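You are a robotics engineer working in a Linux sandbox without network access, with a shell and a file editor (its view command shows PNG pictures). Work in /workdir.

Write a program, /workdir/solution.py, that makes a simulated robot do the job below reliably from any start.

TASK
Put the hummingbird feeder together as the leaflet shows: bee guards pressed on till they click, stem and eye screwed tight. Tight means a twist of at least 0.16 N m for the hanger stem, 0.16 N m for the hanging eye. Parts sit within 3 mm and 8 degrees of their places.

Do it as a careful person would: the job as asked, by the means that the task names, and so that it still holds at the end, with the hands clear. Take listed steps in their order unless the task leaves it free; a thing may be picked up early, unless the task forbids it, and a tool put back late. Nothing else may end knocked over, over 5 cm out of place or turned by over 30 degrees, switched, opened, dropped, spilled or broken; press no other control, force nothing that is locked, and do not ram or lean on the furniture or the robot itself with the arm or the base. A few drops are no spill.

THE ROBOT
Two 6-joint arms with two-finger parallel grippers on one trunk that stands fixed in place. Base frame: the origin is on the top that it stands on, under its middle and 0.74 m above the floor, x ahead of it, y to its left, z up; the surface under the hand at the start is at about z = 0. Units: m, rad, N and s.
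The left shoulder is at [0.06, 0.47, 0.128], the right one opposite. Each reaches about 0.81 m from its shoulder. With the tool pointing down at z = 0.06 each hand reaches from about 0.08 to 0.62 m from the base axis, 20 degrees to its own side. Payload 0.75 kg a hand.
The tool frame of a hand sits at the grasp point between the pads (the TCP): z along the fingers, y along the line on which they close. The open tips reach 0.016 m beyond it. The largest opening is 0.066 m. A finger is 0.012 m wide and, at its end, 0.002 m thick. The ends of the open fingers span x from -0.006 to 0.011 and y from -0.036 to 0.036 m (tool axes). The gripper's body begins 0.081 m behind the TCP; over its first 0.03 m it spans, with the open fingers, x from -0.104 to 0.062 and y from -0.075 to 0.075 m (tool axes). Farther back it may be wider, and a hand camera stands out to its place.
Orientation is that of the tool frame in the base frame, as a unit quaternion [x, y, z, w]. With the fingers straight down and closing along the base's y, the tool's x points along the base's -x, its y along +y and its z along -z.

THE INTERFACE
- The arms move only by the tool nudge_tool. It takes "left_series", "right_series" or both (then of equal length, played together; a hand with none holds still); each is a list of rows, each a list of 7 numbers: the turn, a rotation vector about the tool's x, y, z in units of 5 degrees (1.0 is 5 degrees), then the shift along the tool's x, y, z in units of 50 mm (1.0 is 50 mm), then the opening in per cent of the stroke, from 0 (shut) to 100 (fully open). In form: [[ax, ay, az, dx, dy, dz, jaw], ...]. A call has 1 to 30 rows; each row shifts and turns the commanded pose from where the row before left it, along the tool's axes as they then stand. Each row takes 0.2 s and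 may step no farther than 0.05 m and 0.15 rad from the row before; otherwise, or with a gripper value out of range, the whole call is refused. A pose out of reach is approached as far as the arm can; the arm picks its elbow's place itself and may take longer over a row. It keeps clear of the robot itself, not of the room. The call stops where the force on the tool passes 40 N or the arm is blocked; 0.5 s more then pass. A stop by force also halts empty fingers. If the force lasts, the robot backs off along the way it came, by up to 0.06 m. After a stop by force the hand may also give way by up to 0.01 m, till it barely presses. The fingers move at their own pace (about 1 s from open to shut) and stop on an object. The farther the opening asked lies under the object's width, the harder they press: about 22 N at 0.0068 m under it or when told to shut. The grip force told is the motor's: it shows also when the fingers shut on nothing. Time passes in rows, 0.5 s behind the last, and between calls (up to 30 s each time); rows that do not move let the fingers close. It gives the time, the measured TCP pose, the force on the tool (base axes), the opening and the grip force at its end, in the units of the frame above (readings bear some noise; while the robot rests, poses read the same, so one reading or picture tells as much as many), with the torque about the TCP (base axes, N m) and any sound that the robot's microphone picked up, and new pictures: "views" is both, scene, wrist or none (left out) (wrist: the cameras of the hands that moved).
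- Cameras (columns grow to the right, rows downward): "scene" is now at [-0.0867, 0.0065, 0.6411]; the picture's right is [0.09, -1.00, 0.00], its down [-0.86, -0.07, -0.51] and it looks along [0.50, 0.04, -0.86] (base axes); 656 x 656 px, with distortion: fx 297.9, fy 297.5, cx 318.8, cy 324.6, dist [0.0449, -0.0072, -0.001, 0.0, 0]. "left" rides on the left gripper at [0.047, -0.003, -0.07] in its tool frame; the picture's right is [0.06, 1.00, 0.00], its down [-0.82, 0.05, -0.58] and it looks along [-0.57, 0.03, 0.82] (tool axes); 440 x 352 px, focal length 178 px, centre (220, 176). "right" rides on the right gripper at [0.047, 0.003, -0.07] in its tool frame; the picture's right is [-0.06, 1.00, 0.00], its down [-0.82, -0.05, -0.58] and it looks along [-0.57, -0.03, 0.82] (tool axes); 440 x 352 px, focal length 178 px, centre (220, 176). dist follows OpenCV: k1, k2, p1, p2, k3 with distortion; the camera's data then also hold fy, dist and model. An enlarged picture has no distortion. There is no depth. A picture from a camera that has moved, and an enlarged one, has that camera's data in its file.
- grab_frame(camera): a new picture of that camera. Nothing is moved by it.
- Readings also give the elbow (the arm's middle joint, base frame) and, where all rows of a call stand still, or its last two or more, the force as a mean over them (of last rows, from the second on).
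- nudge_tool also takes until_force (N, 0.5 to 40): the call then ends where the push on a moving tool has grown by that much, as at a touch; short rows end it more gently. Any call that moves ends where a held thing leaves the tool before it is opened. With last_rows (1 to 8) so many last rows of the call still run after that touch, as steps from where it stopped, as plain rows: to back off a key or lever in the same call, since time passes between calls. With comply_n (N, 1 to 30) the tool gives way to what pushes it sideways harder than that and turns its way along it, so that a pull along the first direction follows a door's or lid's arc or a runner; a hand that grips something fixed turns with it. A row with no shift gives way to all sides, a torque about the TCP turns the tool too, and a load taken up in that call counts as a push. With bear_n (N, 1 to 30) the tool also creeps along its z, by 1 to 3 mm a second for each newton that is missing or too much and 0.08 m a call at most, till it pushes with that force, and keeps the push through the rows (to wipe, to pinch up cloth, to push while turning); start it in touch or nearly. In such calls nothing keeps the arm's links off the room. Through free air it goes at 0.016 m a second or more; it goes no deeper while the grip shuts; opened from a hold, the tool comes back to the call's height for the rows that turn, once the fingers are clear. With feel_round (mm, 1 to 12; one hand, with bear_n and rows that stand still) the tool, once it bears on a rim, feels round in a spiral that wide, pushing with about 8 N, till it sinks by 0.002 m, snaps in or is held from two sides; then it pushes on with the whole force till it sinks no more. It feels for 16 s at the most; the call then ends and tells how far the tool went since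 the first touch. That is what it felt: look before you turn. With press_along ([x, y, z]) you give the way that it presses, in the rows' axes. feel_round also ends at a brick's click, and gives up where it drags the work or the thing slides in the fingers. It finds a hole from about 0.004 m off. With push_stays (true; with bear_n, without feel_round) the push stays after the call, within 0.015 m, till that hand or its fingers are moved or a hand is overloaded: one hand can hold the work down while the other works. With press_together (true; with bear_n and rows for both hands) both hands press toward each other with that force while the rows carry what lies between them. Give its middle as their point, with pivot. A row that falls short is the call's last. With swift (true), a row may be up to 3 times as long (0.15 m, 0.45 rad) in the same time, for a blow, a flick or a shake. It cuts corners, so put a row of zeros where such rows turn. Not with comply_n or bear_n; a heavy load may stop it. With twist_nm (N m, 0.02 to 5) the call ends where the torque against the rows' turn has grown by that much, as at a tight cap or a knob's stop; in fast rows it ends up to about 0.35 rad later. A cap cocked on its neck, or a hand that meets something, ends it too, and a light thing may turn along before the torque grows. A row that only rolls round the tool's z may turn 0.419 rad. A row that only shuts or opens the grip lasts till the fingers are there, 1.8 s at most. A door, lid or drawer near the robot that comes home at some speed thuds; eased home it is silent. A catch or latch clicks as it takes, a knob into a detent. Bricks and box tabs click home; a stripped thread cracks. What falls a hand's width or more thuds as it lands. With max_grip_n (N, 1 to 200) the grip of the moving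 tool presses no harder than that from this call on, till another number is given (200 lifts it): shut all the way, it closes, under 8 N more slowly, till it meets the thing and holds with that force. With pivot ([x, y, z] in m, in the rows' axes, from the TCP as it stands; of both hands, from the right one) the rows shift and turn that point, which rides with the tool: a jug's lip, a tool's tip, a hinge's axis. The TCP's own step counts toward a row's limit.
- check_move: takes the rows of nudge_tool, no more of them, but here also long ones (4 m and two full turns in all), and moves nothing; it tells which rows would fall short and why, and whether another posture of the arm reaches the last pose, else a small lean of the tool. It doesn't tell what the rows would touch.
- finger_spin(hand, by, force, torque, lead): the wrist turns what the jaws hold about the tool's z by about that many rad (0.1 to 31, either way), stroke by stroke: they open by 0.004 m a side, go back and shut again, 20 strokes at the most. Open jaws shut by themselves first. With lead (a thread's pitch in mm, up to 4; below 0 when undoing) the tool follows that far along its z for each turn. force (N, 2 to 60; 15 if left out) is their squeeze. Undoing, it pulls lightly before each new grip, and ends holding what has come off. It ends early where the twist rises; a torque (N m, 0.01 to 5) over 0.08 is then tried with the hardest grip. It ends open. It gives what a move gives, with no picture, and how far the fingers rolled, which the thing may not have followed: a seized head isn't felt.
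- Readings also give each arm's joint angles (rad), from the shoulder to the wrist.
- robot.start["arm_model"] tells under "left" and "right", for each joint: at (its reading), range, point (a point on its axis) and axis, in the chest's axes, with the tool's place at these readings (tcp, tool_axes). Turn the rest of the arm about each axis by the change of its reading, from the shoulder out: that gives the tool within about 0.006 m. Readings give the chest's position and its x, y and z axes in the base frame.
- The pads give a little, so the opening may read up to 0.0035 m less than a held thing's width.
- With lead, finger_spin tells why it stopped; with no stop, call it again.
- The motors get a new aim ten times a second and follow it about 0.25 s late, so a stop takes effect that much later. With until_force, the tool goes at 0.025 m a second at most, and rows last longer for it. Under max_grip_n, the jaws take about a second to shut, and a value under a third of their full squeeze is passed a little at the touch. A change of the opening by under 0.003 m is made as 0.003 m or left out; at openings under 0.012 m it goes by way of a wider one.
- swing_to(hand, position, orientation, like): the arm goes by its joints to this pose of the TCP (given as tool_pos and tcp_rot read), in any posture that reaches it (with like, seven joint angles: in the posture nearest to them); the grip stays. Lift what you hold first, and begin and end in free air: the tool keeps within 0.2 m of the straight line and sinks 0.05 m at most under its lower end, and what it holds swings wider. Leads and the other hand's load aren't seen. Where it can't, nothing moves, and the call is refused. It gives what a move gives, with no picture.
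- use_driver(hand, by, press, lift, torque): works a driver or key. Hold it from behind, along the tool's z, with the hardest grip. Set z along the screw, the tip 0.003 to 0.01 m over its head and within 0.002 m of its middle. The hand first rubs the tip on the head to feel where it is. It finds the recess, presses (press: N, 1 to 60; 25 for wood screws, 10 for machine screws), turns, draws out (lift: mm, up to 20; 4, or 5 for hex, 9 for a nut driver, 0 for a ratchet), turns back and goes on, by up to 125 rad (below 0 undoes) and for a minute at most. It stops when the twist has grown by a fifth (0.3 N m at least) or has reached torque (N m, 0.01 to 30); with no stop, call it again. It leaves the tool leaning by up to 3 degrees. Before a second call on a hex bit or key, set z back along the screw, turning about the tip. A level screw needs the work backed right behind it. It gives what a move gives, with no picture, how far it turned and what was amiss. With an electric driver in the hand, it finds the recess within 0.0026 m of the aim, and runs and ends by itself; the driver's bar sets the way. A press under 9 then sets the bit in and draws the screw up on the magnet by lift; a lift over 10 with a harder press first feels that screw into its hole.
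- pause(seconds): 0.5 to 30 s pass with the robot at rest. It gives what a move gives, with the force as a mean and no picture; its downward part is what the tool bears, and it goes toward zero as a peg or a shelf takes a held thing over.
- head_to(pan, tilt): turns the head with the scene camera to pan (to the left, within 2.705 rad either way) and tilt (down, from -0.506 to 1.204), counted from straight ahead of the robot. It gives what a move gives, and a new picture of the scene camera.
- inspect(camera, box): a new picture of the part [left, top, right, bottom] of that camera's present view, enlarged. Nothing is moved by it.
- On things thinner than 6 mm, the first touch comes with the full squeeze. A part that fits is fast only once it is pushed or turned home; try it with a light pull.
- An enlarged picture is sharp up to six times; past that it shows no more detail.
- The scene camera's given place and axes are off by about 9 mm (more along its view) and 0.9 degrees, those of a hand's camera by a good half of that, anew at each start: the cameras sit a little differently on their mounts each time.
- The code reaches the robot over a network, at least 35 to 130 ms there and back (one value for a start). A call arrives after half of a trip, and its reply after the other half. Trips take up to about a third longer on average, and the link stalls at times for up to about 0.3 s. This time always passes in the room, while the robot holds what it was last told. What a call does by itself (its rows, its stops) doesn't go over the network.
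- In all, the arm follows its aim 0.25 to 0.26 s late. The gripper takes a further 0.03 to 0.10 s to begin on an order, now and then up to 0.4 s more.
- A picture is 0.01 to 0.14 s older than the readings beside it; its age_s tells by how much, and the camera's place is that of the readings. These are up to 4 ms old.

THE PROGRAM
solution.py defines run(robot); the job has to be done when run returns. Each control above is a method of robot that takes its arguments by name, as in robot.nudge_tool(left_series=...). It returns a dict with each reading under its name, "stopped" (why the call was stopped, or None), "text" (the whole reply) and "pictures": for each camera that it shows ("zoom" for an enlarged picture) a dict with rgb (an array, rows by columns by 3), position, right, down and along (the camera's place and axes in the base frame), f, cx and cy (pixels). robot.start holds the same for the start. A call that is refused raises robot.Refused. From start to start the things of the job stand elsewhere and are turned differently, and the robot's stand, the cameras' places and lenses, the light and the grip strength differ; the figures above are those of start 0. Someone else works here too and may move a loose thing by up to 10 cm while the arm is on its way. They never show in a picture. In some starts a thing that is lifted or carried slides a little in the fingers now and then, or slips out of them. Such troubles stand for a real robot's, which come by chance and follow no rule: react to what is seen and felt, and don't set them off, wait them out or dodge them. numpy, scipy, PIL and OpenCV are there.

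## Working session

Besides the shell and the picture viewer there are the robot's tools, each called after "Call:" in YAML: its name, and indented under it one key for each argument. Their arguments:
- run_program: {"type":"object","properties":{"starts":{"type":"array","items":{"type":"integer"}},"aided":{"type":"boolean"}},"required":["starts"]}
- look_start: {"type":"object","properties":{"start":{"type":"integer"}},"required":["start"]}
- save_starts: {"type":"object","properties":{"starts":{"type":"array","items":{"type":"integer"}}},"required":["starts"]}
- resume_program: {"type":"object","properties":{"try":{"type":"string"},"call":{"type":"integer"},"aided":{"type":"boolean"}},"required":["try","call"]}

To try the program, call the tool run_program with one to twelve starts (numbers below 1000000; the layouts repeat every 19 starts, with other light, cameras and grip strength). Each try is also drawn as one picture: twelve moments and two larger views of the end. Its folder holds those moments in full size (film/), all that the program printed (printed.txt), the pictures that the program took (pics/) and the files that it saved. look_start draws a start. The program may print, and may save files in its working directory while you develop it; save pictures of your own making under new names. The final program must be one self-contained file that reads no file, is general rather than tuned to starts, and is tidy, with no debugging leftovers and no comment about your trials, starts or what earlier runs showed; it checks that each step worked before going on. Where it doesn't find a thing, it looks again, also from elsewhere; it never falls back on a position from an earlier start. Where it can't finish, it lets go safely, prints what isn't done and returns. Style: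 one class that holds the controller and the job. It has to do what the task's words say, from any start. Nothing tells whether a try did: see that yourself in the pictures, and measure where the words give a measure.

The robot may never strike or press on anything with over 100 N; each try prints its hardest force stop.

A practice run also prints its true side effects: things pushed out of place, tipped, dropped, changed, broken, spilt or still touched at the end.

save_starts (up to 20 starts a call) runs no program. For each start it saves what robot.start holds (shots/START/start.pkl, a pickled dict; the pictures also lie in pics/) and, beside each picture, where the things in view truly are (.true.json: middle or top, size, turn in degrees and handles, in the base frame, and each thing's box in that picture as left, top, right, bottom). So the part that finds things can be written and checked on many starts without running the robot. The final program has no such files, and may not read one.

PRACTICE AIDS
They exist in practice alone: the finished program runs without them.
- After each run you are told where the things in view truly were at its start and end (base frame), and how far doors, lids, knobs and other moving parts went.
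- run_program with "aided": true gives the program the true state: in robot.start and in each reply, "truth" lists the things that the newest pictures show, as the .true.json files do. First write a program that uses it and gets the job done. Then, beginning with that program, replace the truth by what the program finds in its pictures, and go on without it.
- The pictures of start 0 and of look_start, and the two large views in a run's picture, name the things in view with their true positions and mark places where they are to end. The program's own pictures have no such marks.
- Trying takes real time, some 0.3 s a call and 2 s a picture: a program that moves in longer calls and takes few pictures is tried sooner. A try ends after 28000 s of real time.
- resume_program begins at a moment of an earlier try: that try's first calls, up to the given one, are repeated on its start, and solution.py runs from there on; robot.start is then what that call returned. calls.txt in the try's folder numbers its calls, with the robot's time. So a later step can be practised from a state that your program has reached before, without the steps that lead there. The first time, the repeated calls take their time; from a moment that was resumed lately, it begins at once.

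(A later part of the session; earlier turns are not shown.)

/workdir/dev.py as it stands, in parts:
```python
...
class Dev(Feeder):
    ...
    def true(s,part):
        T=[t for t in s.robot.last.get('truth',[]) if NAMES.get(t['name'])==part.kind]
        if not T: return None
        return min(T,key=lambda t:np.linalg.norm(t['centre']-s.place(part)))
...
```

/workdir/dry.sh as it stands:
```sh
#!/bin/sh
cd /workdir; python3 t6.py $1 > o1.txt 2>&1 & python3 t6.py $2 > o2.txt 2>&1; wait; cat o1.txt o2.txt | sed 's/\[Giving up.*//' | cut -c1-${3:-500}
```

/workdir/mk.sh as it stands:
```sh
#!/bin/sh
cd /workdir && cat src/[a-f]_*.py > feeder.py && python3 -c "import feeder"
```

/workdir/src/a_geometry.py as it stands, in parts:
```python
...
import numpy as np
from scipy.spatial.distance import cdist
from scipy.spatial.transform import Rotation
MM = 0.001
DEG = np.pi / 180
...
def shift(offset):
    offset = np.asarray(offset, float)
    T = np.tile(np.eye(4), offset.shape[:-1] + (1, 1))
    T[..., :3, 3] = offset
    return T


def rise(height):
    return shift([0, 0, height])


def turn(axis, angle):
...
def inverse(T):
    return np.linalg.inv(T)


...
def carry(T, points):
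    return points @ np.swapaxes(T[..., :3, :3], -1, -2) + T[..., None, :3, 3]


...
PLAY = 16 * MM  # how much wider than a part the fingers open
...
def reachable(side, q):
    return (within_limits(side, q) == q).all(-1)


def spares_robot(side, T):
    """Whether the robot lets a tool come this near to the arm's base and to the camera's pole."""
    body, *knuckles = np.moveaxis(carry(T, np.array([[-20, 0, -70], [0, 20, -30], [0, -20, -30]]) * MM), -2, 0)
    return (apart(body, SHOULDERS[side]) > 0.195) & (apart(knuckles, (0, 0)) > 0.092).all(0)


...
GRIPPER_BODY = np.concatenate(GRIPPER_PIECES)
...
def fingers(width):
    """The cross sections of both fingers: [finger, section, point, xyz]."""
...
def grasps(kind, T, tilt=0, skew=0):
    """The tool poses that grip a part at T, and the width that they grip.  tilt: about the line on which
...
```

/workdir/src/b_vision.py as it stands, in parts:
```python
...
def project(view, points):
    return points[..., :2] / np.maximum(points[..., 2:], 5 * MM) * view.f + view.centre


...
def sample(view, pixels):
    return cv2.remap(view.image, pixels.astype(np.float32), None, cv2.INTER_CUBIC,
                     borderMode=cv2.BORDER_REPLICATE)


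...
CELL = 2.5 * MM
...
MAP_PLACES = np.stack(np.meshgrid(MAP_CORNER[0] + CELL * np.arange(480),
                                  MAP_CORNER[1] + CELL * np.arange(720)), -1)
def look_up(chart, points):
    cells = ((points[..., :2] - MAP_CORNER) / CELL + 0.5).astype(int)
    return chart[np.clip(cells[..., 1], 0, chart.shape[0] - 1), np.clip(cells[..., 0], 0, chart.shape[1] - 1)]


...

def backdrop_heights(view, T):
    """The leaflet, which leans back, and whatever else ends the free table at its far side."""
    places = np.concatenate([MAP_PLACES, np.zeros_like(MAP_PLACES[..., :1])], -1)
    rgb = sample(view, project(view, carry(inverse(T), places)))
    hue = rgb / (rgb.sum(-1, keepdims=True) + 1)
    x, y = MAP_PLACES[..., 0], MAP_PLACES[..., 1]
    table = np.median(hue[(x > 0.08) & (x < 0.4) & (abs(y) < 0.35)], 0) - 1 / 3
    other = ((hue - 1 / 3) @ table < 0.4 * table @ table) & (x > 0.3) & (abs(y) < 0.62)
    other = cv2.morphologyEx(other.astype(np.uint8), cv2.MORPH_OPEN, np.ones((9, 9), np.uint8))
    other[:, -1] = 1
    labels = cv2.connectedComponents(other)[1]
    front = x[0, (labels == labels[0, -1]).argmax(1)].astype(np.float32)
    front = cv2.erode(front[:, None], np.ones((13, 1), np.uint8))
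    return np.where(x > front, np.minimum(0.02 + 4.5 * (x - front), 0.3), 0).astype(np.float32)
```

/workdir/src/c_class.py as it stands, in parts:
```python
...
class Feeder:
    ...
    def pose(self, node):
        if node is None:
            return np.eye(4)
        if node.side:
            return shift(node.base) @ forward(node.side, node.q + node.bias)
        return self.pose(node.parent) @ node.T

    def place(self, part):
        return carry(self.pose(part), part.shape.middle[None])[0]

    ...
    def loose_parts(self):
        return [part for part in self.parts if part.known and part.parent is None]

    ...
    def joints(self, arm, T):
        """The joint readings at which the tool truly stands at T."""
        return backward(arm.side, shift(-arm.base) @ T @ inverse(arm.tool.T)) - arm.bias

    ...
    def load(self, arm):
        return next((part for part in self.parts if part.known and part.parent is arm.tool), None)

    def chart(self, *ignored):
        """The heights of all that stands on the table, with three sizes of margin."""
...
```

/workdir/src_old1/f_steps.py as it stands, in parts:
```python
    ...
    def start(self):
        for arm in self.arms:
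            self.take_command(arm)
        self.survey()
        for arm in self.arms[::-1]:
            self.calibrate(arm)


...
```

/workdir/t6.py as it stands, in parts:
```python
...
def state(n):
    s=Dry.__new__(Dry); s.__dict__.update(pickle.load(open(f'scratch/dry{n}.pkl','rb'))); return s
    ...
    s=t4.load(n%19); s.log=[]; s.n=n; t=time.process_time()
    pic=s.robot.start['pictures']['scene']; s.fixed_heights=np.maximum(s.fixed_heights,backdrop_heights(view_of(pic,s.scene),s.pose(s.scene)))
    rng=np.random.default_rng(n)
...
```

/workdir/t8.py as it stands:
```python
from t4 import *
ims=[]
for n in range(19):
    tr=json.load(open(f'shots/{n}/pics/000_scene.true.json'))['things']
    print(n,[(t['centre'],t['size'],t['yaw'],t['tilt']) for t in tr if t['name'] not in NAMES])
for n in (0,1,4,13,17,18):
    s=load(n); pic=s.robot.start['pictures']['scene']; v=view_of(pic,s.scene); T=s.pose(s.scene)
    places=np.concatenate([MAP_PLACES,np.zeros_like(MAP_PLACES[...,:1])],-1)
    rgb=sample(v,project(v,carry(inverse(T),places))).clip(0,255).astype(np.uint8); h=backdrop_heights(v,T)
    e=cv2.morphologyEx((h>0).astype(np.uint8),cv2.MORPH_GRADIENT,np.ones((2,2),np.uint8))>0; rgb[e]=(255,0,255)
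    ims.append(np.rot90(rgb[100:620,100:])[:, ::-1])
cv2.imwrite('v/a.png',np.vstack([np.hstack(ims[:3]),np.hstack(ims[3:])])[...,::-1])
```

View /workdir/v/a.png

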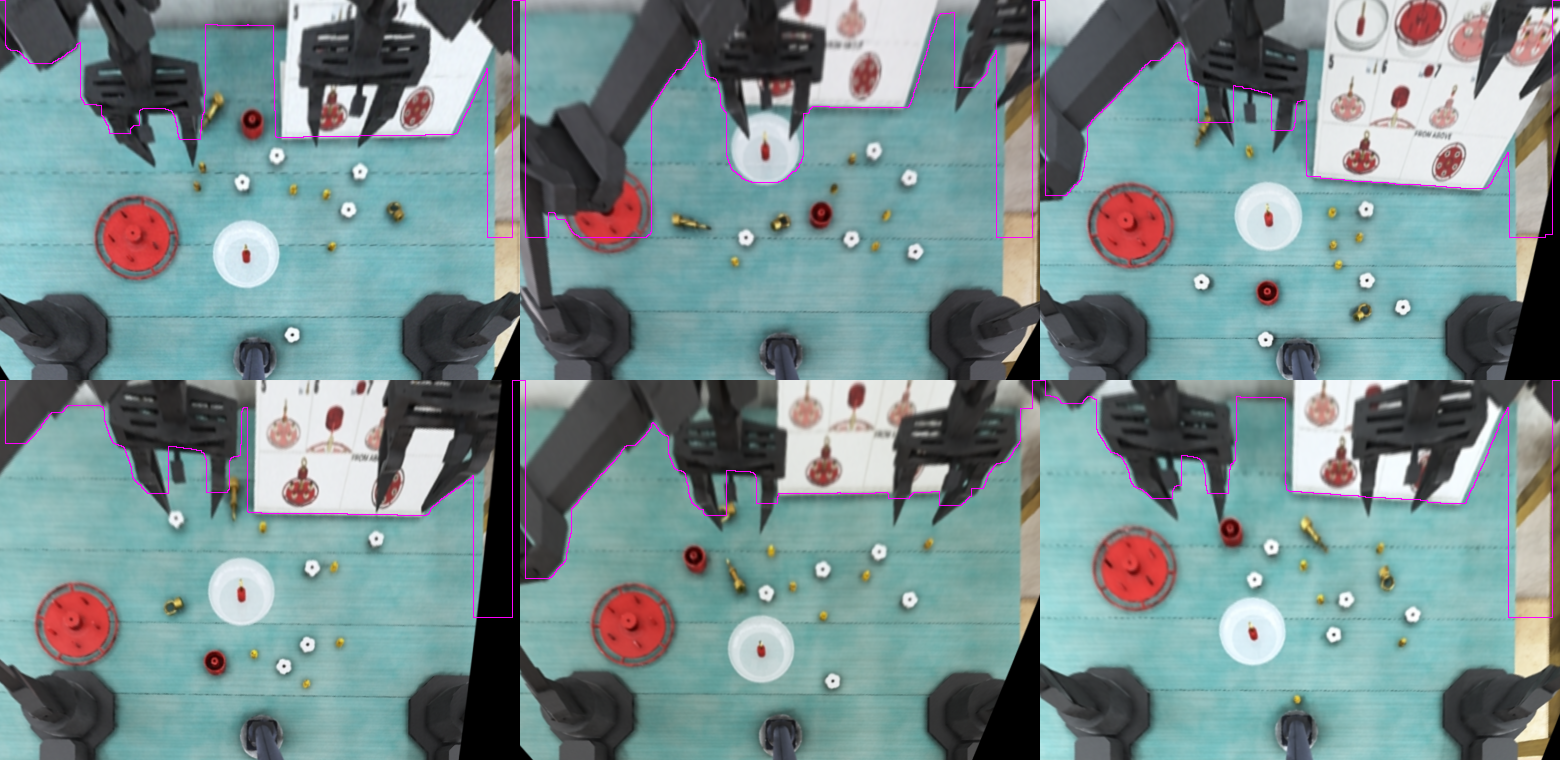

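```bash
cd /workdir && python3 - <<'E'
B='src/b_vision.py'
s=open(B).read()
s=s[:s.index('def backdrop_heights')]+'''def leaflet_heights(view, T):
    """The leaflet, which leans back from a straight edge on the far side of the table."""
    places = np.concatenate([MAP_PLACES, np.zeros_like(MAP_PLACES[..., :1])], -1)
    rgb = sample(view, project(view, carry(inverse(T), places)))
    hue = rgb / (rgb.sum(-1, keepdims=True) + 1) - 1 / 3
    x, y = MAP_PLACES[..., 0], MAP_PLACES[..., 1]
    table = np.median(hue[(x > 0.08) & (x < 0.4) & (abs(y) < 0.35)], 0)
    other = (hue @ table < 0.4 * table @ table) & (x > 0.3) & (abs(y) < 0.56)
    other = cv2.morphologyEx(other.astype(np.uint8), cv2.MORPH_OPEN, np.ones((9, 9), np.uint8))
    other[:, -1] = 1
    labels = cv2.connectedComponents(other)[1]
    front = x[0, (labels == labels[0, -1]).argmax(1)]
    edges = (np.arange(0.3, 0.74, CELL)[:, None, None] + np.arange(-0.3, 0.3, 0.01)[:, None] * (y[:, 0] + 0.2))
    edges = edges.reshape(-1, len(front))
    on_edge = abs(edges - front) < 4 * MM
    best = on_edge.sum(1).argmax()
    runs = label(front < edges[best] + 0.012)[0]
    card = (runs == np.bincount(runs[on_edge[best]], minlength=1).argmax()) & (on_edge[best].sum() > 30)
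    edge = np.where(binary_dilation(card, iterations=5), edges[best], 0.8)[:, None]
    return np.where(x > edge, np.minimum(0.02 + 4.5 * (x - edge), 0.3), 0).astype(np.float32)
'''
open(B,'w').write(s)
for f in ('src/c_class.py','t6.py','t8.py'):
    s=open(f).read(); open(f,'w').write(s.replace('backdrop_heights','leaflet_heights'))
s=open('src/a_geometry.py').read(); open('src/a_geometry.py','w').write(s.replace('from scipy.spatial.distance','from scipy.ndimage import binary_dilation, label\nfrom scipy.spatial.distance'))
s=open('t8.py').read()
s=s.replace("for n in (0,1,4,13,17,18):","for n in range(19):").replace("ims.append(np.rot90(rgb[100:620,100:])[:, ::-1])","ims.append(cv2.resize(np.ascontiguousarray(np.rot90(rgb[100:620,220:])[:, ::-1]),None,fx=0.75,fy=0.75,interpolation=cv2.INTER_AREA))").replace("np.vstack([np.hstack(ims[:3]),np.hstack(ims[3:])])","np.vstack([np.hstack((ims+[ims[0]*0])[k:k+4]) for k in range(0,20,4)])").replace("    print(n,","    (n,")
open('t8.py','w').write(s)
E
./mk.sh; python3 t8.py; ./dry.sh 0,1,2,3,4,5,6,7,8,9 10,11,12,13,14,15,16,17,18 400
```

```text
0 13s dishl flowerr flowerr steml rolls1.1 moatl eyer rolls5.5
1 13s flowerl guardl moatr eyer_ dishl steml_ steml [Setback: the other hand can't hold the feeder @stem] [Setback: the other hand can't hold the feeder @stem] 
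2 13s flowerl guardl guardr dishl flowerr steml rolls1.2 eyel rolls5.5
3 15s flowerl guardl guardl dishl flowerr flowerr guardr steml_ steml rolls1.1 moatl eyer rolls5.5
4 12s guardr guardr moatl dishl flowerl steml rolls0.6 eyer rolls5.5
5 15s flowerl guardr guardr guardl eyel_ dishl flowerr guardr steml rolls1.1 eyel rolls5.5
6 12s flowerl flowerl flowerr dishl guardl steml_ steml rolls1.1 eyel rolls5.5
7 14s flowerr flowerr guardl guardl dishl steml_ steml rolls1.2 moatl eyer rolls5.5
8 10s moatl dishl stemr rolls1.2 eyel_ eyel rolls5.5
9 10s flowerl !limit['put_down', 'put_down', 'glide', 'drive'][-0.65  0.55  1.51 -0.06  1.28  2.9 ] dishl steml rolls1.1 moatr eyel rolls5.5
10 14s guardr stemr eyer_ dishl flowerr rolls1.1 moatr eyer rolls5.5
11 13s flowerl guardl dishr guardr steml_ steml rolls1.1 eyer_ eyer rolls5.5
12 11s guardr dishr flowerr flowerl stemr rolls1.1 eyer rolls5.5
13 12s flowerr flowerr guardr dishl guardr guardr steml_ steml rolls1.1 eyel rolls5.5
14 15s flowerr moatr dishl flowerr guardr guardr steml_ steml rolls1.1 eyel_ eyel rolls5.5
15 13s flowerl flowerl guardr dishl steml_ steml rolls1.1 moatr eyel rolls5.5
16 12s flowerl stemr dishl flowerl guardr rolls1.1 moatl eyer_ eyer rolls5.5
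17 12s flowerl guardr guardr dishr flowerr guardl steml rolls1.1 eyel rolls5.5
18 8s flowerr guardr dishl [Setback: no guard can be gripped @guard] [Setback: no guard can be gripped @guard] 
```

View /workdir/v/a.png

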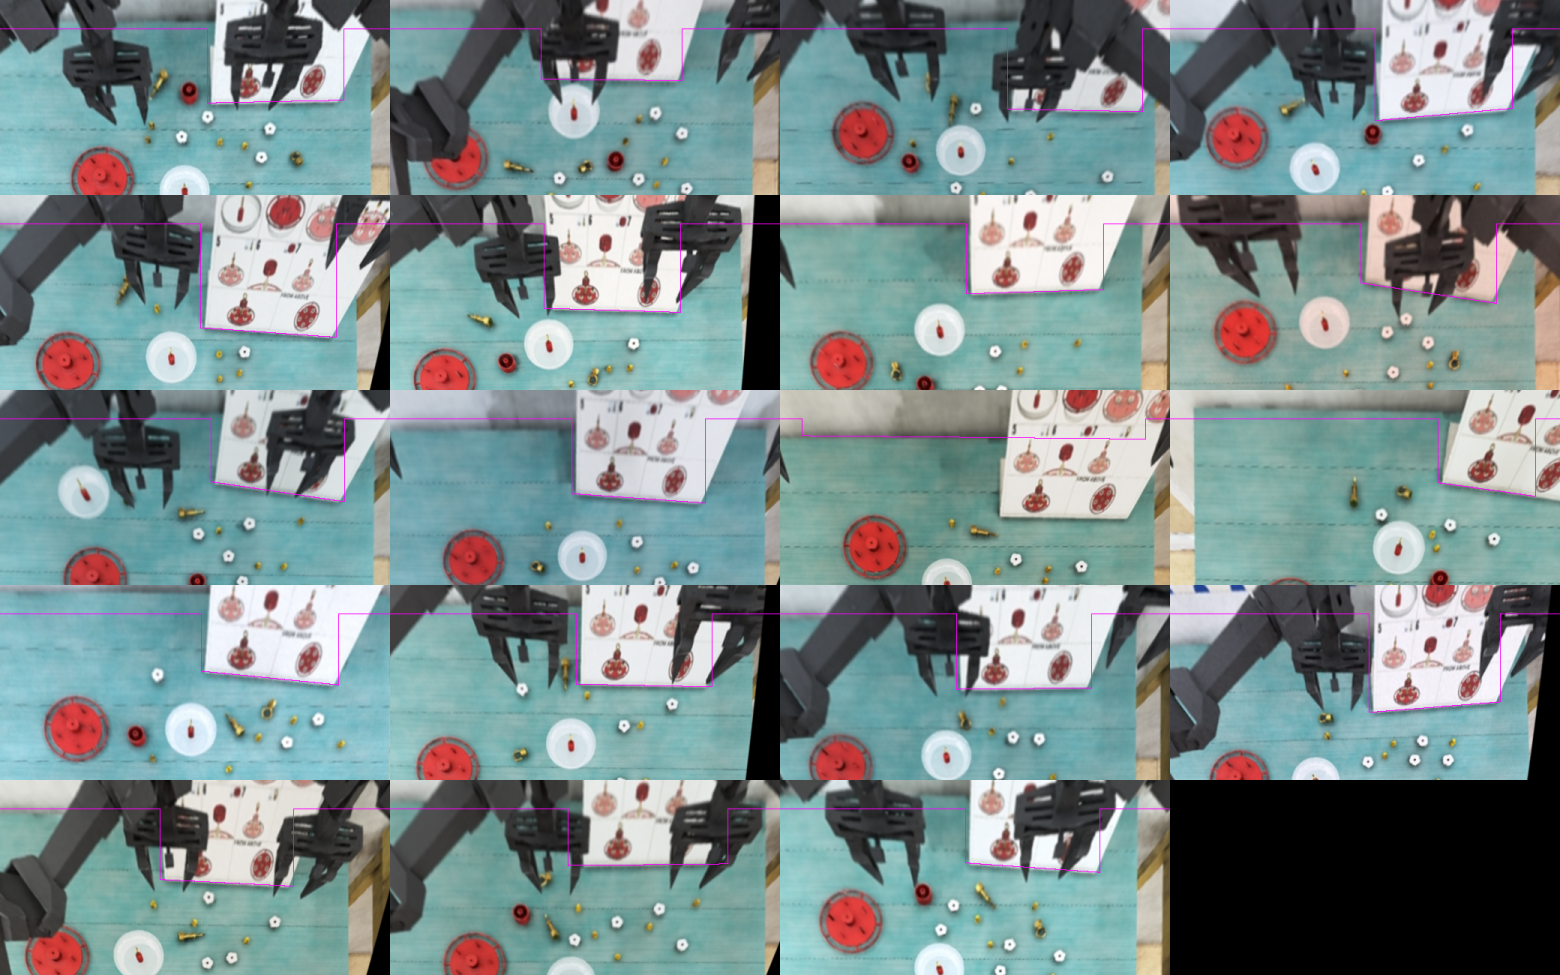

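```bash
cd /workdir && python3 - <<'E'
B='src/b_vision.py'
s=open(B).read()
s=s[:s.index('    edges = (np.arange(0.3, 0.74')]+'''    lines = np.arange(0.3, 0.67, CELL)[:, None, None] + np.arange(-0.25, 0.25, 0.01)[:, None] * (y[:, 0] + 0.2)
    lines = lines.reshape(-1, len(front))
    line = lines[(abs(lines - front) < 4 * MM).sum(1).argmax()]  # what lies before it are parts
    edge = cv2.erode(np.maximum(front, line).astype(np.float32)[:, None], np.ones((13, 1), np.uint8))
    return np.where(x > edge, np.minimum(0.02 + 4.5 * (x - edge), 0.3), 0).astype(np.float32)
'''
s=s.replace('"""The leaflet, which leans back from a straight edge on the far side of the table."""','"""The leaflet, which leans back from a straight edge, and the wall behind it."""').replace("(abs(y) < 0.56)","(abs(y) < 0.62)")
open(B,'w').write(s)
s=open('src/a_geometry.py').read(); open('src/a_geometry.py','w').write(s.replace('from scipy.ndimage import binary_dilation, label\n',''))
s=open('t6.py').read()
a=s.index("    pic=s.robot.start['pictures']['scene']; s.fixed"); b=s.index("    rng=")
s=s[:a]+"""    tr=[t for t in json.load(open(f'shots/{n%19}/pics/000_scene.true.json'))['things'] if t['name'] not in NAMES] or [{'centre':[0.66,-0.19,0],'yaw':-88}]
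    L=shift(np.r_[tr[0]['centre'][:2],0])@turn(Z,(tr[0]['yaw']+90)*DEG); P=carry(inverse(L),np.concatenate([MAP_PLACES,MAP_PLACES[...,:1]*0],-1))
    s.fixed_heights=np.maximum(s.fixed_heights,np.where((P[...,0]>-0.1)&(abs(P[...,1])<0.225),np.minimum(0.02+4.5*(P[...,0]+0.1),0.3),0).astype(np.float32))
"""+s[b:]
open('t6.py','w').write(s)
E
./mk.sh; python3 t8.py; ./dry.sh 1,4 18 400; cat > t7.py <<'E'
from t6 import *
s=state(18); s.setbacks=0
p=[p for p in s.loose_parts() if p.kind=='guard'][0]; ch=s.chart(p); print(s.place(p))
for t in (30,36,-36,-46,-52):
  poses,w=grasps('guard',s.pose(p),t)
  for arm in s.arms:
    q=s.joints(arm,np.array([poses,rise(0.04)@poses])); ok=reachable(arm.side,q).all(0)
    for k in np.flatnonzero(ok):
        T=poses[k]; pts=carry(T,GRIPPER_BODY); d=pts[:,2]-look_up(ch.wide,pts); tips=carry(T,fingers(w+PLAY).reshape(-1,3))
        print(t,arm.side,k,'spares',spares_robot(arm.side,T),'body %.0f'%(d.min()*1000),np.round(pts[d.argmin()]*1000),'tips %.0f'%((tips[:,2]-look_up(ch.tight,tips)).min()*1000),q[0,k])
E
python3 t7.py
```

```text
1 12s flowerl guardl moatr eyer_ dishl steml_ steml [Setback: the other hand can't hold the feeder @stem] [Setback: the other hand can't hold the feeder @stem] 
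4 13s guardr guardr moatl dishl flowerl steml rolls0.6 eyer rolls5.5
18 7s flowerr guardr dishl [Setback: no guard can be gripped @guard] [Setback: no guard can be gripped @guard] 
[ 0.09 -0.    0.01]
30 left 0 spares True body -27 [215.   4.  42.] tips 1 [-1.28  0.56  1.57 -0.59  1.11 -1.23]
30 left 1 spares True body -29 [222.  45.  34.] tips 1 [-1.29  0.49  1.71 -0.65  0.93 -1.4 ]
30 left 2 spares True body -7 [205.  78.  34.] tips 1 [-1.31  0.42  1.83 -0.7   0.75 -1.59]
30 left 23 spares True body -27 [212. -13.  42.] tips 1 [-1.29  0.65  1.42 -0.52  1.28 -1.07]
30 right 0 spares True body -27 [215.   4.  42.] tips 1 [1.31 0.71 1.31 0.46 1.42 0.93]
30 right 21 spares True body -12 [231. -60.  57.] tips 1 [1.29 0.47 1.75 0.66 0.9  1.42]
30 right 22 spares True body -27 [215. -13.  42.] tips 1 [1.28 0.54 1.61 0.6  1.08 1.25]
30 right 23 spares True body -27 [212. -13.  42.] tips 1 [1.29 0.62 1.46 0.53 1.25 1.09]
36 left 0 spares True body -44 [219.  57.  19.] tips 1 [-1.24  0.59  1.57 -0.7   1.15 -1.14]
36 left 1 spares True body -44 [223.  46.  19.] tips 1 [-1.25  0.5   1.74 -0.79  0.95 -1.26]
36 left 2 spares True body -22 [206.  79.  19.] tips 1 [-1.27  0.42  1.88 -0.89  0.74 -1.39]
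36 left 22 spares True body -40 [217. -14.  29.] tips 1 [-1.29  0.78  1.21 -0.52  1.53 -0.88]
36 left 23 spares True body -40 [215. -13.  29.] tips 1 [-1.26  0.68  1.39 -0.61  1.34 -1.01]
36 right 0 spares True body -44 [219.  57.  19.] tips 1 [1.28 0.76 1.26 0.53 1.5  0.89]
36 right 20 spares True body -22 [203. -88.  19.] tips 1 [1.28 0.4  1.91 0.91 0.71 1.4 ]
36 right 21 spares True body -34 [222. -54.  19.] tips 1 [1.25 0.48 1.77 0.81 0.92 1.27]
36 right 22 spares True body -40 [217. -14.  29.] tips 1 [1.24 0.57 1.61 0.71 1.12 1.15]
36 right 23 spares True body -40 [215. -13.  29.] tips 1 [1.25 0.66 1.44 0.62 1.31 1.02]
-36 left 10 spares True body -29 [184.  -9.  40.] tips 1 [-1.29  0.77  1.22 -0.52  1.53  2.25]
-36 left 11 spares True body -22 [176.   3.  31.] tips 1 [-1.27  0.67  1.4  -0.61  1.34  2.12]
-36 left 12 spares True body -22 [179.   0.  31.] tips 1 [-1.25  0.58  1.57 -0.7   1.15  1.99]
-36 left 13 spares True body -9 [162.  48.  31.] tips 1 [-1.26  0.5   1.73 -0.79  0.95  1.86]
-36 left 14 spares True body -9 [165.  46.  31.] tips 1 [-1.28  0.42  1.87 -0.88  0.74  1.72]
-36 right 8 spares True body -9 [163. -53.  31.] tips 1 [ 1.29  0.4   1.9   0.9   0.71 -1.71]
-36 right 9 spares True body -9 [174. -31.  31.] tips 1 [ 1.26  0.48  1.77  0.8   0.92 -1.85]
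-36 right 10 spares True body -29 [184.  -9.  40.] tips 1 [ 1.25  0.56  1.61  0.71  1.12 -1.98]
-36 right 11 spares True body -22 [176.   3.  31.] tips 1 [ 1.26  0.65  1.45  0.62  1.31 -2.11]
-36 right 12 spares True body -22 [179.   0.  31.] tips 1 [ 1.29  0.74  1.27  0.53  1.49 -2.24]
-46 left 9 spares True body -25 [176. -33.  15.] tips -2 [-1.3   0.99  0.87 -0.54  1.88  2.38]
-46 left 10 spares True body -46 [188. -11.  23.] tips 1 [-1.25  0.86  1.12 -0.64  1.66  2.28]
-46 left 11 spares True body -46 [187.   3.  23.] tips 1 [-1.21  0.74  1.35 -0.74  1.45  2.2 ]
-46 left 12 spares True body -46 [189.   3.  23.] tips 1 [-1.19  0.63  1.57 -0.86  1.23  2.13]
-46 left 13 spares True body -25 [164.  49.  15.] tips -2 [-1.19  0.53  1.76 -1.    1.01  2.07]
-46 left 14 spares True body -25 [167.  48.  15.] tips -2 [-1.22  0.44  1.93 -1.18  0.79  2.04]
-46 left 15 spares False body 9 [117.  88.  15.] tips -2 [-1.28  0.37  2.07 -1.42  0.57  2.05]
-46 right 7 spares False body 9 [149. -74.  15.] tips -2 [ 1.28  0.35  2.1   1.47  0.54 -2.07]
-46 right 8 spares True body -25 [165. -55.  15.] tips -2 [ 1.22  0.42  1.97  1.21  0.76 -2.05]
-46 right 9 spares True body -25 [176. -33.  15.] tips -2 [ 1.19  0.51  1.8   1.02  0.98 -2.08]
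-46 right 10 spares True body -46 [188. -11.  23.] tips 1 [ 1.19  0.61  1.61  0.88  1.2  -2.13]
-46 right 11 spares True body -46 [187.   3.  23.] tips 1 [ 1.21  0.72  1.41  0.76  1.41 -2.2 ]
-46 right 12 spares True body -46 [189.   3.  23.] tips 1 [ 1.24  0.83  1.18  0.65  1.63 -2.28]
-46 right 13 spares True body -25 [164.  49.  15.] tips -2 [ 1.29  0.95  0.94  0.55  1.84 -2.38]
-52 left 9 spares True body -35 [176. -33.   6.] tips -8 [-1.28  1.07  0.76 -0.62  1.99  2.35]
-52 left 10 spares True body -57 [189. -11.  12.] tips 1 [-1.23  0.92  1.06 -0.71  1.74  2.29]
-52 left 11 spares True body -57 [188.   3.  12.] tips 1 [-1.19  0.79  1.32 -0.81  1.51  2.23]
-52 left 12 spares True body -57 [190.   3.  12.] tips 1 [-1.16  0.67  1.56 -0.94  1.29  2.2 ]
-52 left 13 spares True body -35 [165.  49.   6.] tips -8 [-1.16  0.57  1.77 -1.11  1.07  2.19]
-52 left 14 spares True body -35 [167.  49.   6.] tips -11 [-1.19  0.47  1.96 -1.33  0.85  2.21]
-52 left 15 spares True body -0 [117.  88.   6.] tips -8 [-1.25  0.39  2.11 -1.65  0.65  2.29]
-52 right 7 spares True body -0 [149. -74.   6.] tips -8 [ 1.25  0.38  2.15  1.71  0.62 -2.32]
-52 right 8 spares True body -35 [165. -55.   6.] tips -11 [ 1.19  0.45  2.    1.37  0.82 -2.23]
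-52 right 9 spares True body -35 [176. -33.   6.] tips -8 [ 1.16  0.54  1.82  1.14  1.04 -2.2 ]
-52 right 10 spares True body -57 [189. -11.  12.] tips 1 [ 1.16  0.65  1.61  0.96  1.26 -2.2 ]
-52 right 11 spares True body -57 [188.   3.  12.] tips 1 [ 1.18  0.76  1.38  0.83  1.48 -2.24]
-52 right 12 spares True body -57 [190.   3.  12.] tips 1 [ 1.22  0.89  1.13  0.72  1.7  -2.29]
-52 right 13 spares True body -35 [165.  49.   6.] tips -8 [ 1.27  1.03  0.85  0.62  1.94 -2.36]
```

```bash
cd /workdir && ls && wc -l src/*.py dev.py && cat src/a_geometry.py
```

```text
__pycache__
ba.pkl
ba.py
dev.py
dev0.py
dry.sh
feeder.py
fing.py
kc.py
kin.py
kreg.py
lagview.py
lagview2.py
mk.sh
mont.py
o1.txt
o2.txt
pics
runs
scratch
selfcol.pkl
shots
solution.py
src
src_old1
src_old2
start0
t1.py
t2.py
t4.py
t5.py
t6.py
t7.py
t8.py
v
vis.py
  297 src/a_geometry.py
  232 src/b_vision.py
  639 src/c_class.py
  148 src/d_job.py
  232 src/e_fit.py
  111 src/f_steps.py
  148 dev.py
 1807 total
"""Puts the hummingbird feeder together as its leaflet shows.

The parts are found by their colour and outline.  One Kalman filter holds the poses of all parts
and the errors of the cameras and arms, and every picture refines it.  Grasps and paths are planned
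on a height map of the table, and each step is checked by sight and feel before the next begins.
"""
from contextlib import suppress
from itertools import islice, product
from types import SimpleNamespace as Record

import cv2
import numpy as np
from scipy.spatial.distance import cdist
from scipy.spatial.transform import Rotation

MM = 0.001
DEG = np.pi / 180
X, Y, Z = 0, 1, 2


def require(condition, trouble):
    if not condition:
        raise RuntimeError(trouble)


# ---------------------------------------------------------------- rigid motions (4 x 4, stackable)

def shift(offset):
    offset = np.asarray(offset, float)
    T = np.tile(np.eye(4), offset.shape[:-1] + (1, 1))
    T[..., :3, 3] = offset
    return T


def rise(height):
    return shift([0, 0, height])


def turn(axis, angle):
    angle = np.asarray(angle, float)
    T = np.tile(np.eye(4), angle.shape + (1, 1))
    a, b = (axis + 1) % 3, (axis + 2) % 3
    T[..., a, a] = T[..., b, b] = np.cos(angle)
    T[..., b, a], T[..., a, b] = np.sin(angle), -np.sin(angle)
    return T


def inverse(T):
    return np.linalg.inv(T)


def step(twist):
    """The motion of a shift (first three numbers) and a rotation vector (last three)."""
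    T = shift(twist[:3])
    T[:3, :3] = Rotation.from_rotvec(twist[3:]).as_matrix()
    return T


def gap(A, B):
    """The twist that leads from A to B, in A's axes."""
    D = inverse(A) @ B
    return np.concatenate([D[..., :3, 3], Rotation.from_matrix(D[..., :3, :3]).as_rotvec()], -1)


def adjoint(T):
    R = T[:3, :3]
    return np.block([[R, np.cross(T[:3, 3], R.T).T], [np.zeros((3, 3)), R]])


def carry(T, points):
    return points @ np.swapaxes(T[..., :3, :3], -1, -2) + T[..., None, :3, 3]


def spread(T, sigma):
    """The covariance, in T's axes, of errors that are given along the base axes."""
    A = np.kron(np.eye(2), T[:3, :3].T)
    return A @ np.diag(np.square(sigma)) @ A.T


def heading(vector):
    return np.arctan2(vector[..., 1], vector[..., 0])


def lean(T):
    """The angle between a frame's z axis and the vertical."""
    return np.arccos(np.clip(T[..., 2, 2], -1, 1))


def apart(a, b):
    """The distance of two places, seen from above."""
    return np.linalg.norm(np.asarray(a)[..., :2] - np.asarray(b)[..., :2], axis=-1)


def wrap(angle, period=2 * np.pi):
    return (angle + period / 2) % period - period / 2


# ---------------------------------------------------------------- the arms

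SHOULDERS = {"left": (0.06, 0.47, 0.128), "right": (0.06, -0.47, 0.128)}
UPPER_ARM, FOREARM, HAND = (0.06, 0, 0.3), 0.3, 0.1998
JOINT_AXES = (Z, Y, Y, X, Y, X)
JOINT_LOW = np.array([-1.1, -1.7, 0.55, -2.6, 0.25, -2.9])  # of the right arm; the left one mirrors it
JOINT_HIGH = np.array([1.315, 1.12, 2.95, 2.6, 2.08, 2.9])
# How far each joint stays behind its aim, in rad: a fixed part, and one for each metre of stretch.
SAG = np.array([[0, 9, -9, 0, 0, 0], [0, -64, 0, 0, 0, 0]]) * 0.001
FRICTION = np.array([[6, 0, 6, 3.5, 3, 5], [0, 24, 0, 0, 0, 0]]) * 0.001
STIFFNESS = 200.0  # of shoulder and elbow, N m per rad
DOWN = turn(Y, np.pi)
STROKE = 66 * MM
PLAY = 16 * MM  # how much wider than a part the fingers open
PAD_X, TIP_Z = 3 * MM, 16 * MM  # the middle of the fingertips, in the tool frame


def links(side, q):
    """The frames of the six joints and of the tool."""
    offsets = (shift(SHOULDERS[side]), np.eye(4), shift(UPPER_ARM) @ turn(Y, -np.pi / 2),
               shift([FOREARM, 0, 0]), np.eye(4), np.eye(4))
    frames, T = [], np.eye(4)
    for j, (offset, axis) in enumerate(zip(offsets, JOINT_AXES)):
        T = T @ offset @ turn(axis, q[..., j])
        frames.append(T)
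    return frames + [T @ turn(Y, np.pi / 2) @ rise(HAND)]


def forward(side, q):
    return links(side, q)[-1]


def backward(side, T):
    """The joint angles for a tool pose, elbow up."""
    wrist = T[..., :3, 3] - HAND * T[..., :3, 2] - SHOULDERS[side]
    upper, crook = np.hypot(UPPER_ARM[0], UPPER_ARM[2]), np.arctan2(UPPER_ARM[0], UPPER_ARM[2])
    span = (wrist ** 2).sum(-1) - upper ** 2 - FOREARM ** 2
    bend = np.arccos(np.clip(span / (2 * upper * FOREARM), -1, 1))
    swing = heading(wrist)
    pitch = (np.arctan2(np.hypot(wrist[..., 0], wrist[..., 1]), wrist[..., 2]) - crook
             - np.arctan2(FOREARM * np.sin(bend), upper + FOREARM * np.cos(bend)))
    M = turn(Y, np.pi / 2 - pitch - bend - crook) @ turn(Z, -swing) @ T @ turn(Y, -np.pi / 2)
    return np.stack([swing, pitch, bend + crook, np.arctan2(M[..., 1, 0], -M[..., 2, 0]),
                     np.arccos(np.clip(M[..., 0, 0], -1, 1)),
                     np.arctan2(M[..., 0, 1], M[..., 0, 2])], -1)


def within_limits(side, q):
    """The nearest angles that the joints allow."""
    mirror = [-1 if side == "left" else 1, 1, 1, 1, 1, 1]
    return np.clip(q * mirror, JOINT_LOW, JOINT_HIGH) * mirror


def reachable(side, q):
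    return (within_limits(side, q) == q).all(-1)


def spares_robot(side, T):
    """Whether the robot lets a tool come this near to the arm's base and to the camera's pole."""
    body, *knuckles = np.moveaxis(carry(T, np.array([[-20, 0, -70], [0, 20, -30], [0, -20, -30]]) * MM), -2, 0)
    return (apart(body, SHOULDERS[side]) > 0.195) & (apart(knuckles, (0, 0)) > 0.092).all(0)


def levers(side, q):
    """How a turn of each joint moves the TCP, one joint a row."""
    *frames, tool = links(side, q)
    return np.array([np.cross(T[:3, axis], (tool - T)[:3, 3]) for T, axis in zip(frames, JOINT_AXES)])


def box_faces(low, high, pitch):
    """Points on the faces of a box given in mm."""
    axes = [np.linspace(a, b, int((b - a) / pitch) + 2) for a, b in zip(low, high)]
    points = np.stack(np.meshgrid(*axes), -1).reshape(-1, 3)
    return points[((points == low) | (points == high)).any(1)] * MM


GRIPPER_PIECES = [box_faces((-28, -75, -112), (32, 75, -81), 18),
                  box_faces((-106, -25, -135), (62, 25, -81), 18),
                  box_faces((30, -20, -81), (62, 20, -60), 18),
                  box_faces((-45, -45, -235), (45, 45, -112), 30)]
GRIPPER_BODY = np.concatenate(GRIPPER_PIECES)
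FOREARM_BODY = box_faces((0, -35, -35), (300, 35, 35), 35)
FINGER_SECTIONS = np.array([  # z, least x, greatest x, inner y, outer y
    [16, -2, 8, 0, 2], [-20, -14.5, 15, 3.5, 18.5], [-45, -20, 23, 5, 42], [-81, -22, 24, 0, 42]])


def fingers(width):
    """The cross sections of both fingers: [finger, section, point, xyz]."""
    depth = np.r_[0, 0.15, 0.3, 0.45, 0.6, 0.8, 1, 1.3, 1.6, 2, 2.5, 3]
    z, x0, x1, y0, y1 = (np.interp(depth, range(4), column) * MM for column in FINGER_SECTIONS.T)
    one = np.stack([np.c_[x0 + (x1 - x0) * a, y + width / 2, z]
                    for a in np.linspace(0, 1, 5) for y in (y0, y1)], 1)
    return np.stack([one, one * [1, -1, 1]])


# ---------------------------------------------------------------- the parts (sizes in mm)

def turned(profile, at=(0, 0), sides=32):
    """The corners of a convex piece with these (radius, height) pairs."""
    a = np.arange(sides) * 2 * np.pi / sides
    return np.concatenate([np.c_[at[0] + r * np.cos(a), at[1] + r * np.sin(a), np.full(sides, z)]
                           for r, z in profile])


def around(piece, count, phase=0):
    return list(carry(turn(Z, phase + np.arange(count) * 2 * np.pi / count), piece))


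def hoop(radius, tube, count):
    section = turned([(tube, 0)], (radius, 0), 12)[:, [0, 2, 1]]
    return around(np.r_[section, carry(turn(Z, 2 * np.pi / count), section)], count)


def solid(colour, sharp, rough=()):
    """A shape of convex pieces.  The outline of the rough ones is trusted less."""
    pieces = list(sharp) + list(rough)
    ends = np.cumsum([0] + [len(piece) for piece in pieces])
    points = np.concatenate(pieces) * MM
    low, high = points.min(0), points.max(0)
    return Record(colour=colour, points=points, pieces=[slice(*e) for e in zip(ends, ends[1:])],
                  trust=np.where(np.arange(len(points)) < ends[len(sharp)], 1, 0.15),
                  middle=(low + high) / 2, radius=(high - low).max() / 2, top=high[2])


PEG_CIRCLE, DECK = 57.8, 3.4  # where the cover's pegs stand
STUD = turned([(2.85, 29), (2.85, 62.2), (1.9, 63.2)], sides=16)
POST = turned([(9.84, 3.6), (9.84, 28.8)])
BOWL = turned([(62, 0), (78.6, 20), (78.9, 29.1)], sides=60)
SHAPES = {
    "dish": solid("warm", [POST, STUD]),
    "bowl": solid("white", [BOWL]),
    "stud": solid("gold", [turned([(2.85, 52.5), (2.85, 62.2), (1.9, 63.2)], sides=16)]),
    "tip": solid("gold", [turned([(2.83, 78.5), (2.83, 86.9), (1.9, 87.9)], sides=16)]),
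    "cover": solid(
        "red",
        [turned([(82.8, 0), (82.8, 3.4)], sides=90), turned([(19, 0), (19, 23)])]
        + around(box_faces((80, -2.93, 0), (100.6, 2.93, 3.2), 30) / MM, 5, 36 * DEG),
        around(turned([(3.9, 0), (3.9, 25), (2.5, 28)], (PEG_CIRCLE, 0), 12), 5)
        + [piece + [0, 0, 2.5] for piece in hoop(100.64, 2.85, 40)]),
    "flower": solid(
        "white",
        [turned([(8.5, 0), (8.5, 14.5)]), turned([(12, 9.3), (12, 14.5)])]
        + around(np.r_[turned([(9.84, 9.3), (9.84, 14.5)], (8.58, 0)),
                       turned([(6.5, 6)], (6, 0))], 5)),
    "guard": solid("gold", [turned([(8.04, 0), (8.04, 9.75), (5.63, 14.7), (1, 16)])]),
    "moat": solid("red", [turned([(25.9, 0), (25.9, 20.9)], sides=60), turned([(6.5, 1), (6.5, 24)])]),
    "stem": solid("gold", [turned([(12.41, 0), (12.41, 15.7)]), turned([(6.07, 1), (6.07, 54)]),
                           turned([(8.7, 50), (8.7, 54)]),
                           turned([(2.83, 50), (2.83, 86.9), (1.9, 87.9)], sides=16)]),
    "eye": solid("gold", [turned([(10.65, 0), (10.65, 13.3)]), turned([(7.8, 1), (7.8, 17.6)])]
                 + [piece[:, [0, 2, 1]] + [0, 0, 32.68] for piece in hoop(14.37, 2.91, 24)]),
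}


def kind_of_part(count, weight, period, grips, leans, base=None, seat=None, entry=0, hover=0, threaded=False):
    """weight: in N.  period: the turn about its axis after which a part looks the same (0: round).
    grips: (height on the axis, distance from the fingertips, width) when it stands, and when it lies.
    leans: the angles from upright at which it can rest.  base, seat: where it belongs.
    entry: how far above the seat it meets its peg or rod.  hover: how far above that it is aimed."""
    return Record(**locals())


KINDS = {
    "dish": kind_of_part(1, 2.5, 0, [(19, 11, 19.7)], [0]),
    "cover": kind_of_part(1, 1.2, 72, [(14, 7, 38)], [0], "dish", (0, 0, 29), 34.2, 16),
    "flower": kind_of_part(5, 0, 72, [(11.5, 9, 35.5)] * 2, [0], "cover", (PEG_CIRCLE, 0, DECK), 24.6, 17),
    "guard": kind_of_part(5, 0, 0, [(7, 3.5, 16), (6, 6, 16)], [0, 90], "cover", (PEG_CIRCLE, 0, 17.9), 10.1, 17),
    "stem": kind_of_part(1, 0.8, 0, [(9, 5.5, 24.8), (33, 7, 12.1)], [0, 96], "dish", (0, 0, 52), 11.2, 35, True),
    "moat": kind_of_part(1, 0.2, 0, [(13, 8, 51.8), (11, 8, 51.8)], [0], "stem", (0, 0, 54), 33.9, 17),
    "eye": kind_of_part(1, 0.3, 180, [(8, 4.5, 21.3), (32.7, 4, 34.5)], [0, 104], "stem", (0, 0, 78), 9.9, 35, True),
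}


def resting(kind, place, yaw, tilt=0.0):
    """The pose of a part that rests with its middle over a place, its axis leaning toward yaw."""
    T = turn(Z, yaw) @ turn(Y, tilt) @ turn(Z, np.pi / 2 if tilt else 0)
    shape = SHAPES[kind]
    lowest = carry(T, shape.points)[..., 2].min(-1) if tilt else 0
    middle = carry(T, shape.middle[None])[..., 0, :]
    middle[..., 2] = lowest
    return shift(place - middle) @ T


def grasps(kind, T, tilt=0, skew=0):
    """The tool poses that grip a part at T, and the width that they grip.  tilt: about the line on which
    the fingers close.  skew: about the axis of the round piece by which a lying part is taken."""
    lies = bool(lean(T) > 0.3)
    height, depth, width = np.array(KINDS[kind].grips[lies]) * MM
    if lies:
        yaws = heading(T[:3, 2]) + np.array([0, np.pi])
    else:
        first, pitch = {"flower": (18, 36), "eye": (0, 180)}.get(kind, (0, 15))
        yaws = heading(T[:3, 0]) + np.arange(first, 360, pitch) * DEG
    across = 0 if KINDS[kind].threaded and not lies else -PAD_X  # a screw goes on the wrist's axis
    poses = (shift((T @ rise(height))[:3, 3]) @ turn(Z, yaws) @ turn(Z if kind == "eye" else X, skew * DEG)
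             @ DOWN @ turn(Y, tilt * DEG) @ shift([across, 0, depth - TIP_Z]))
    tips = carry(poses, fingers(width + PLAY)[:, 0].reshape(-1, 3))[..., 2].min(-1)
    floor = carry(T, SHAPES[kind].points)[:, 2].min() + 1.5 * MM
    poses[:, 2, 3] += np.maximum(floor - tips, 0)
    return poses, width
```

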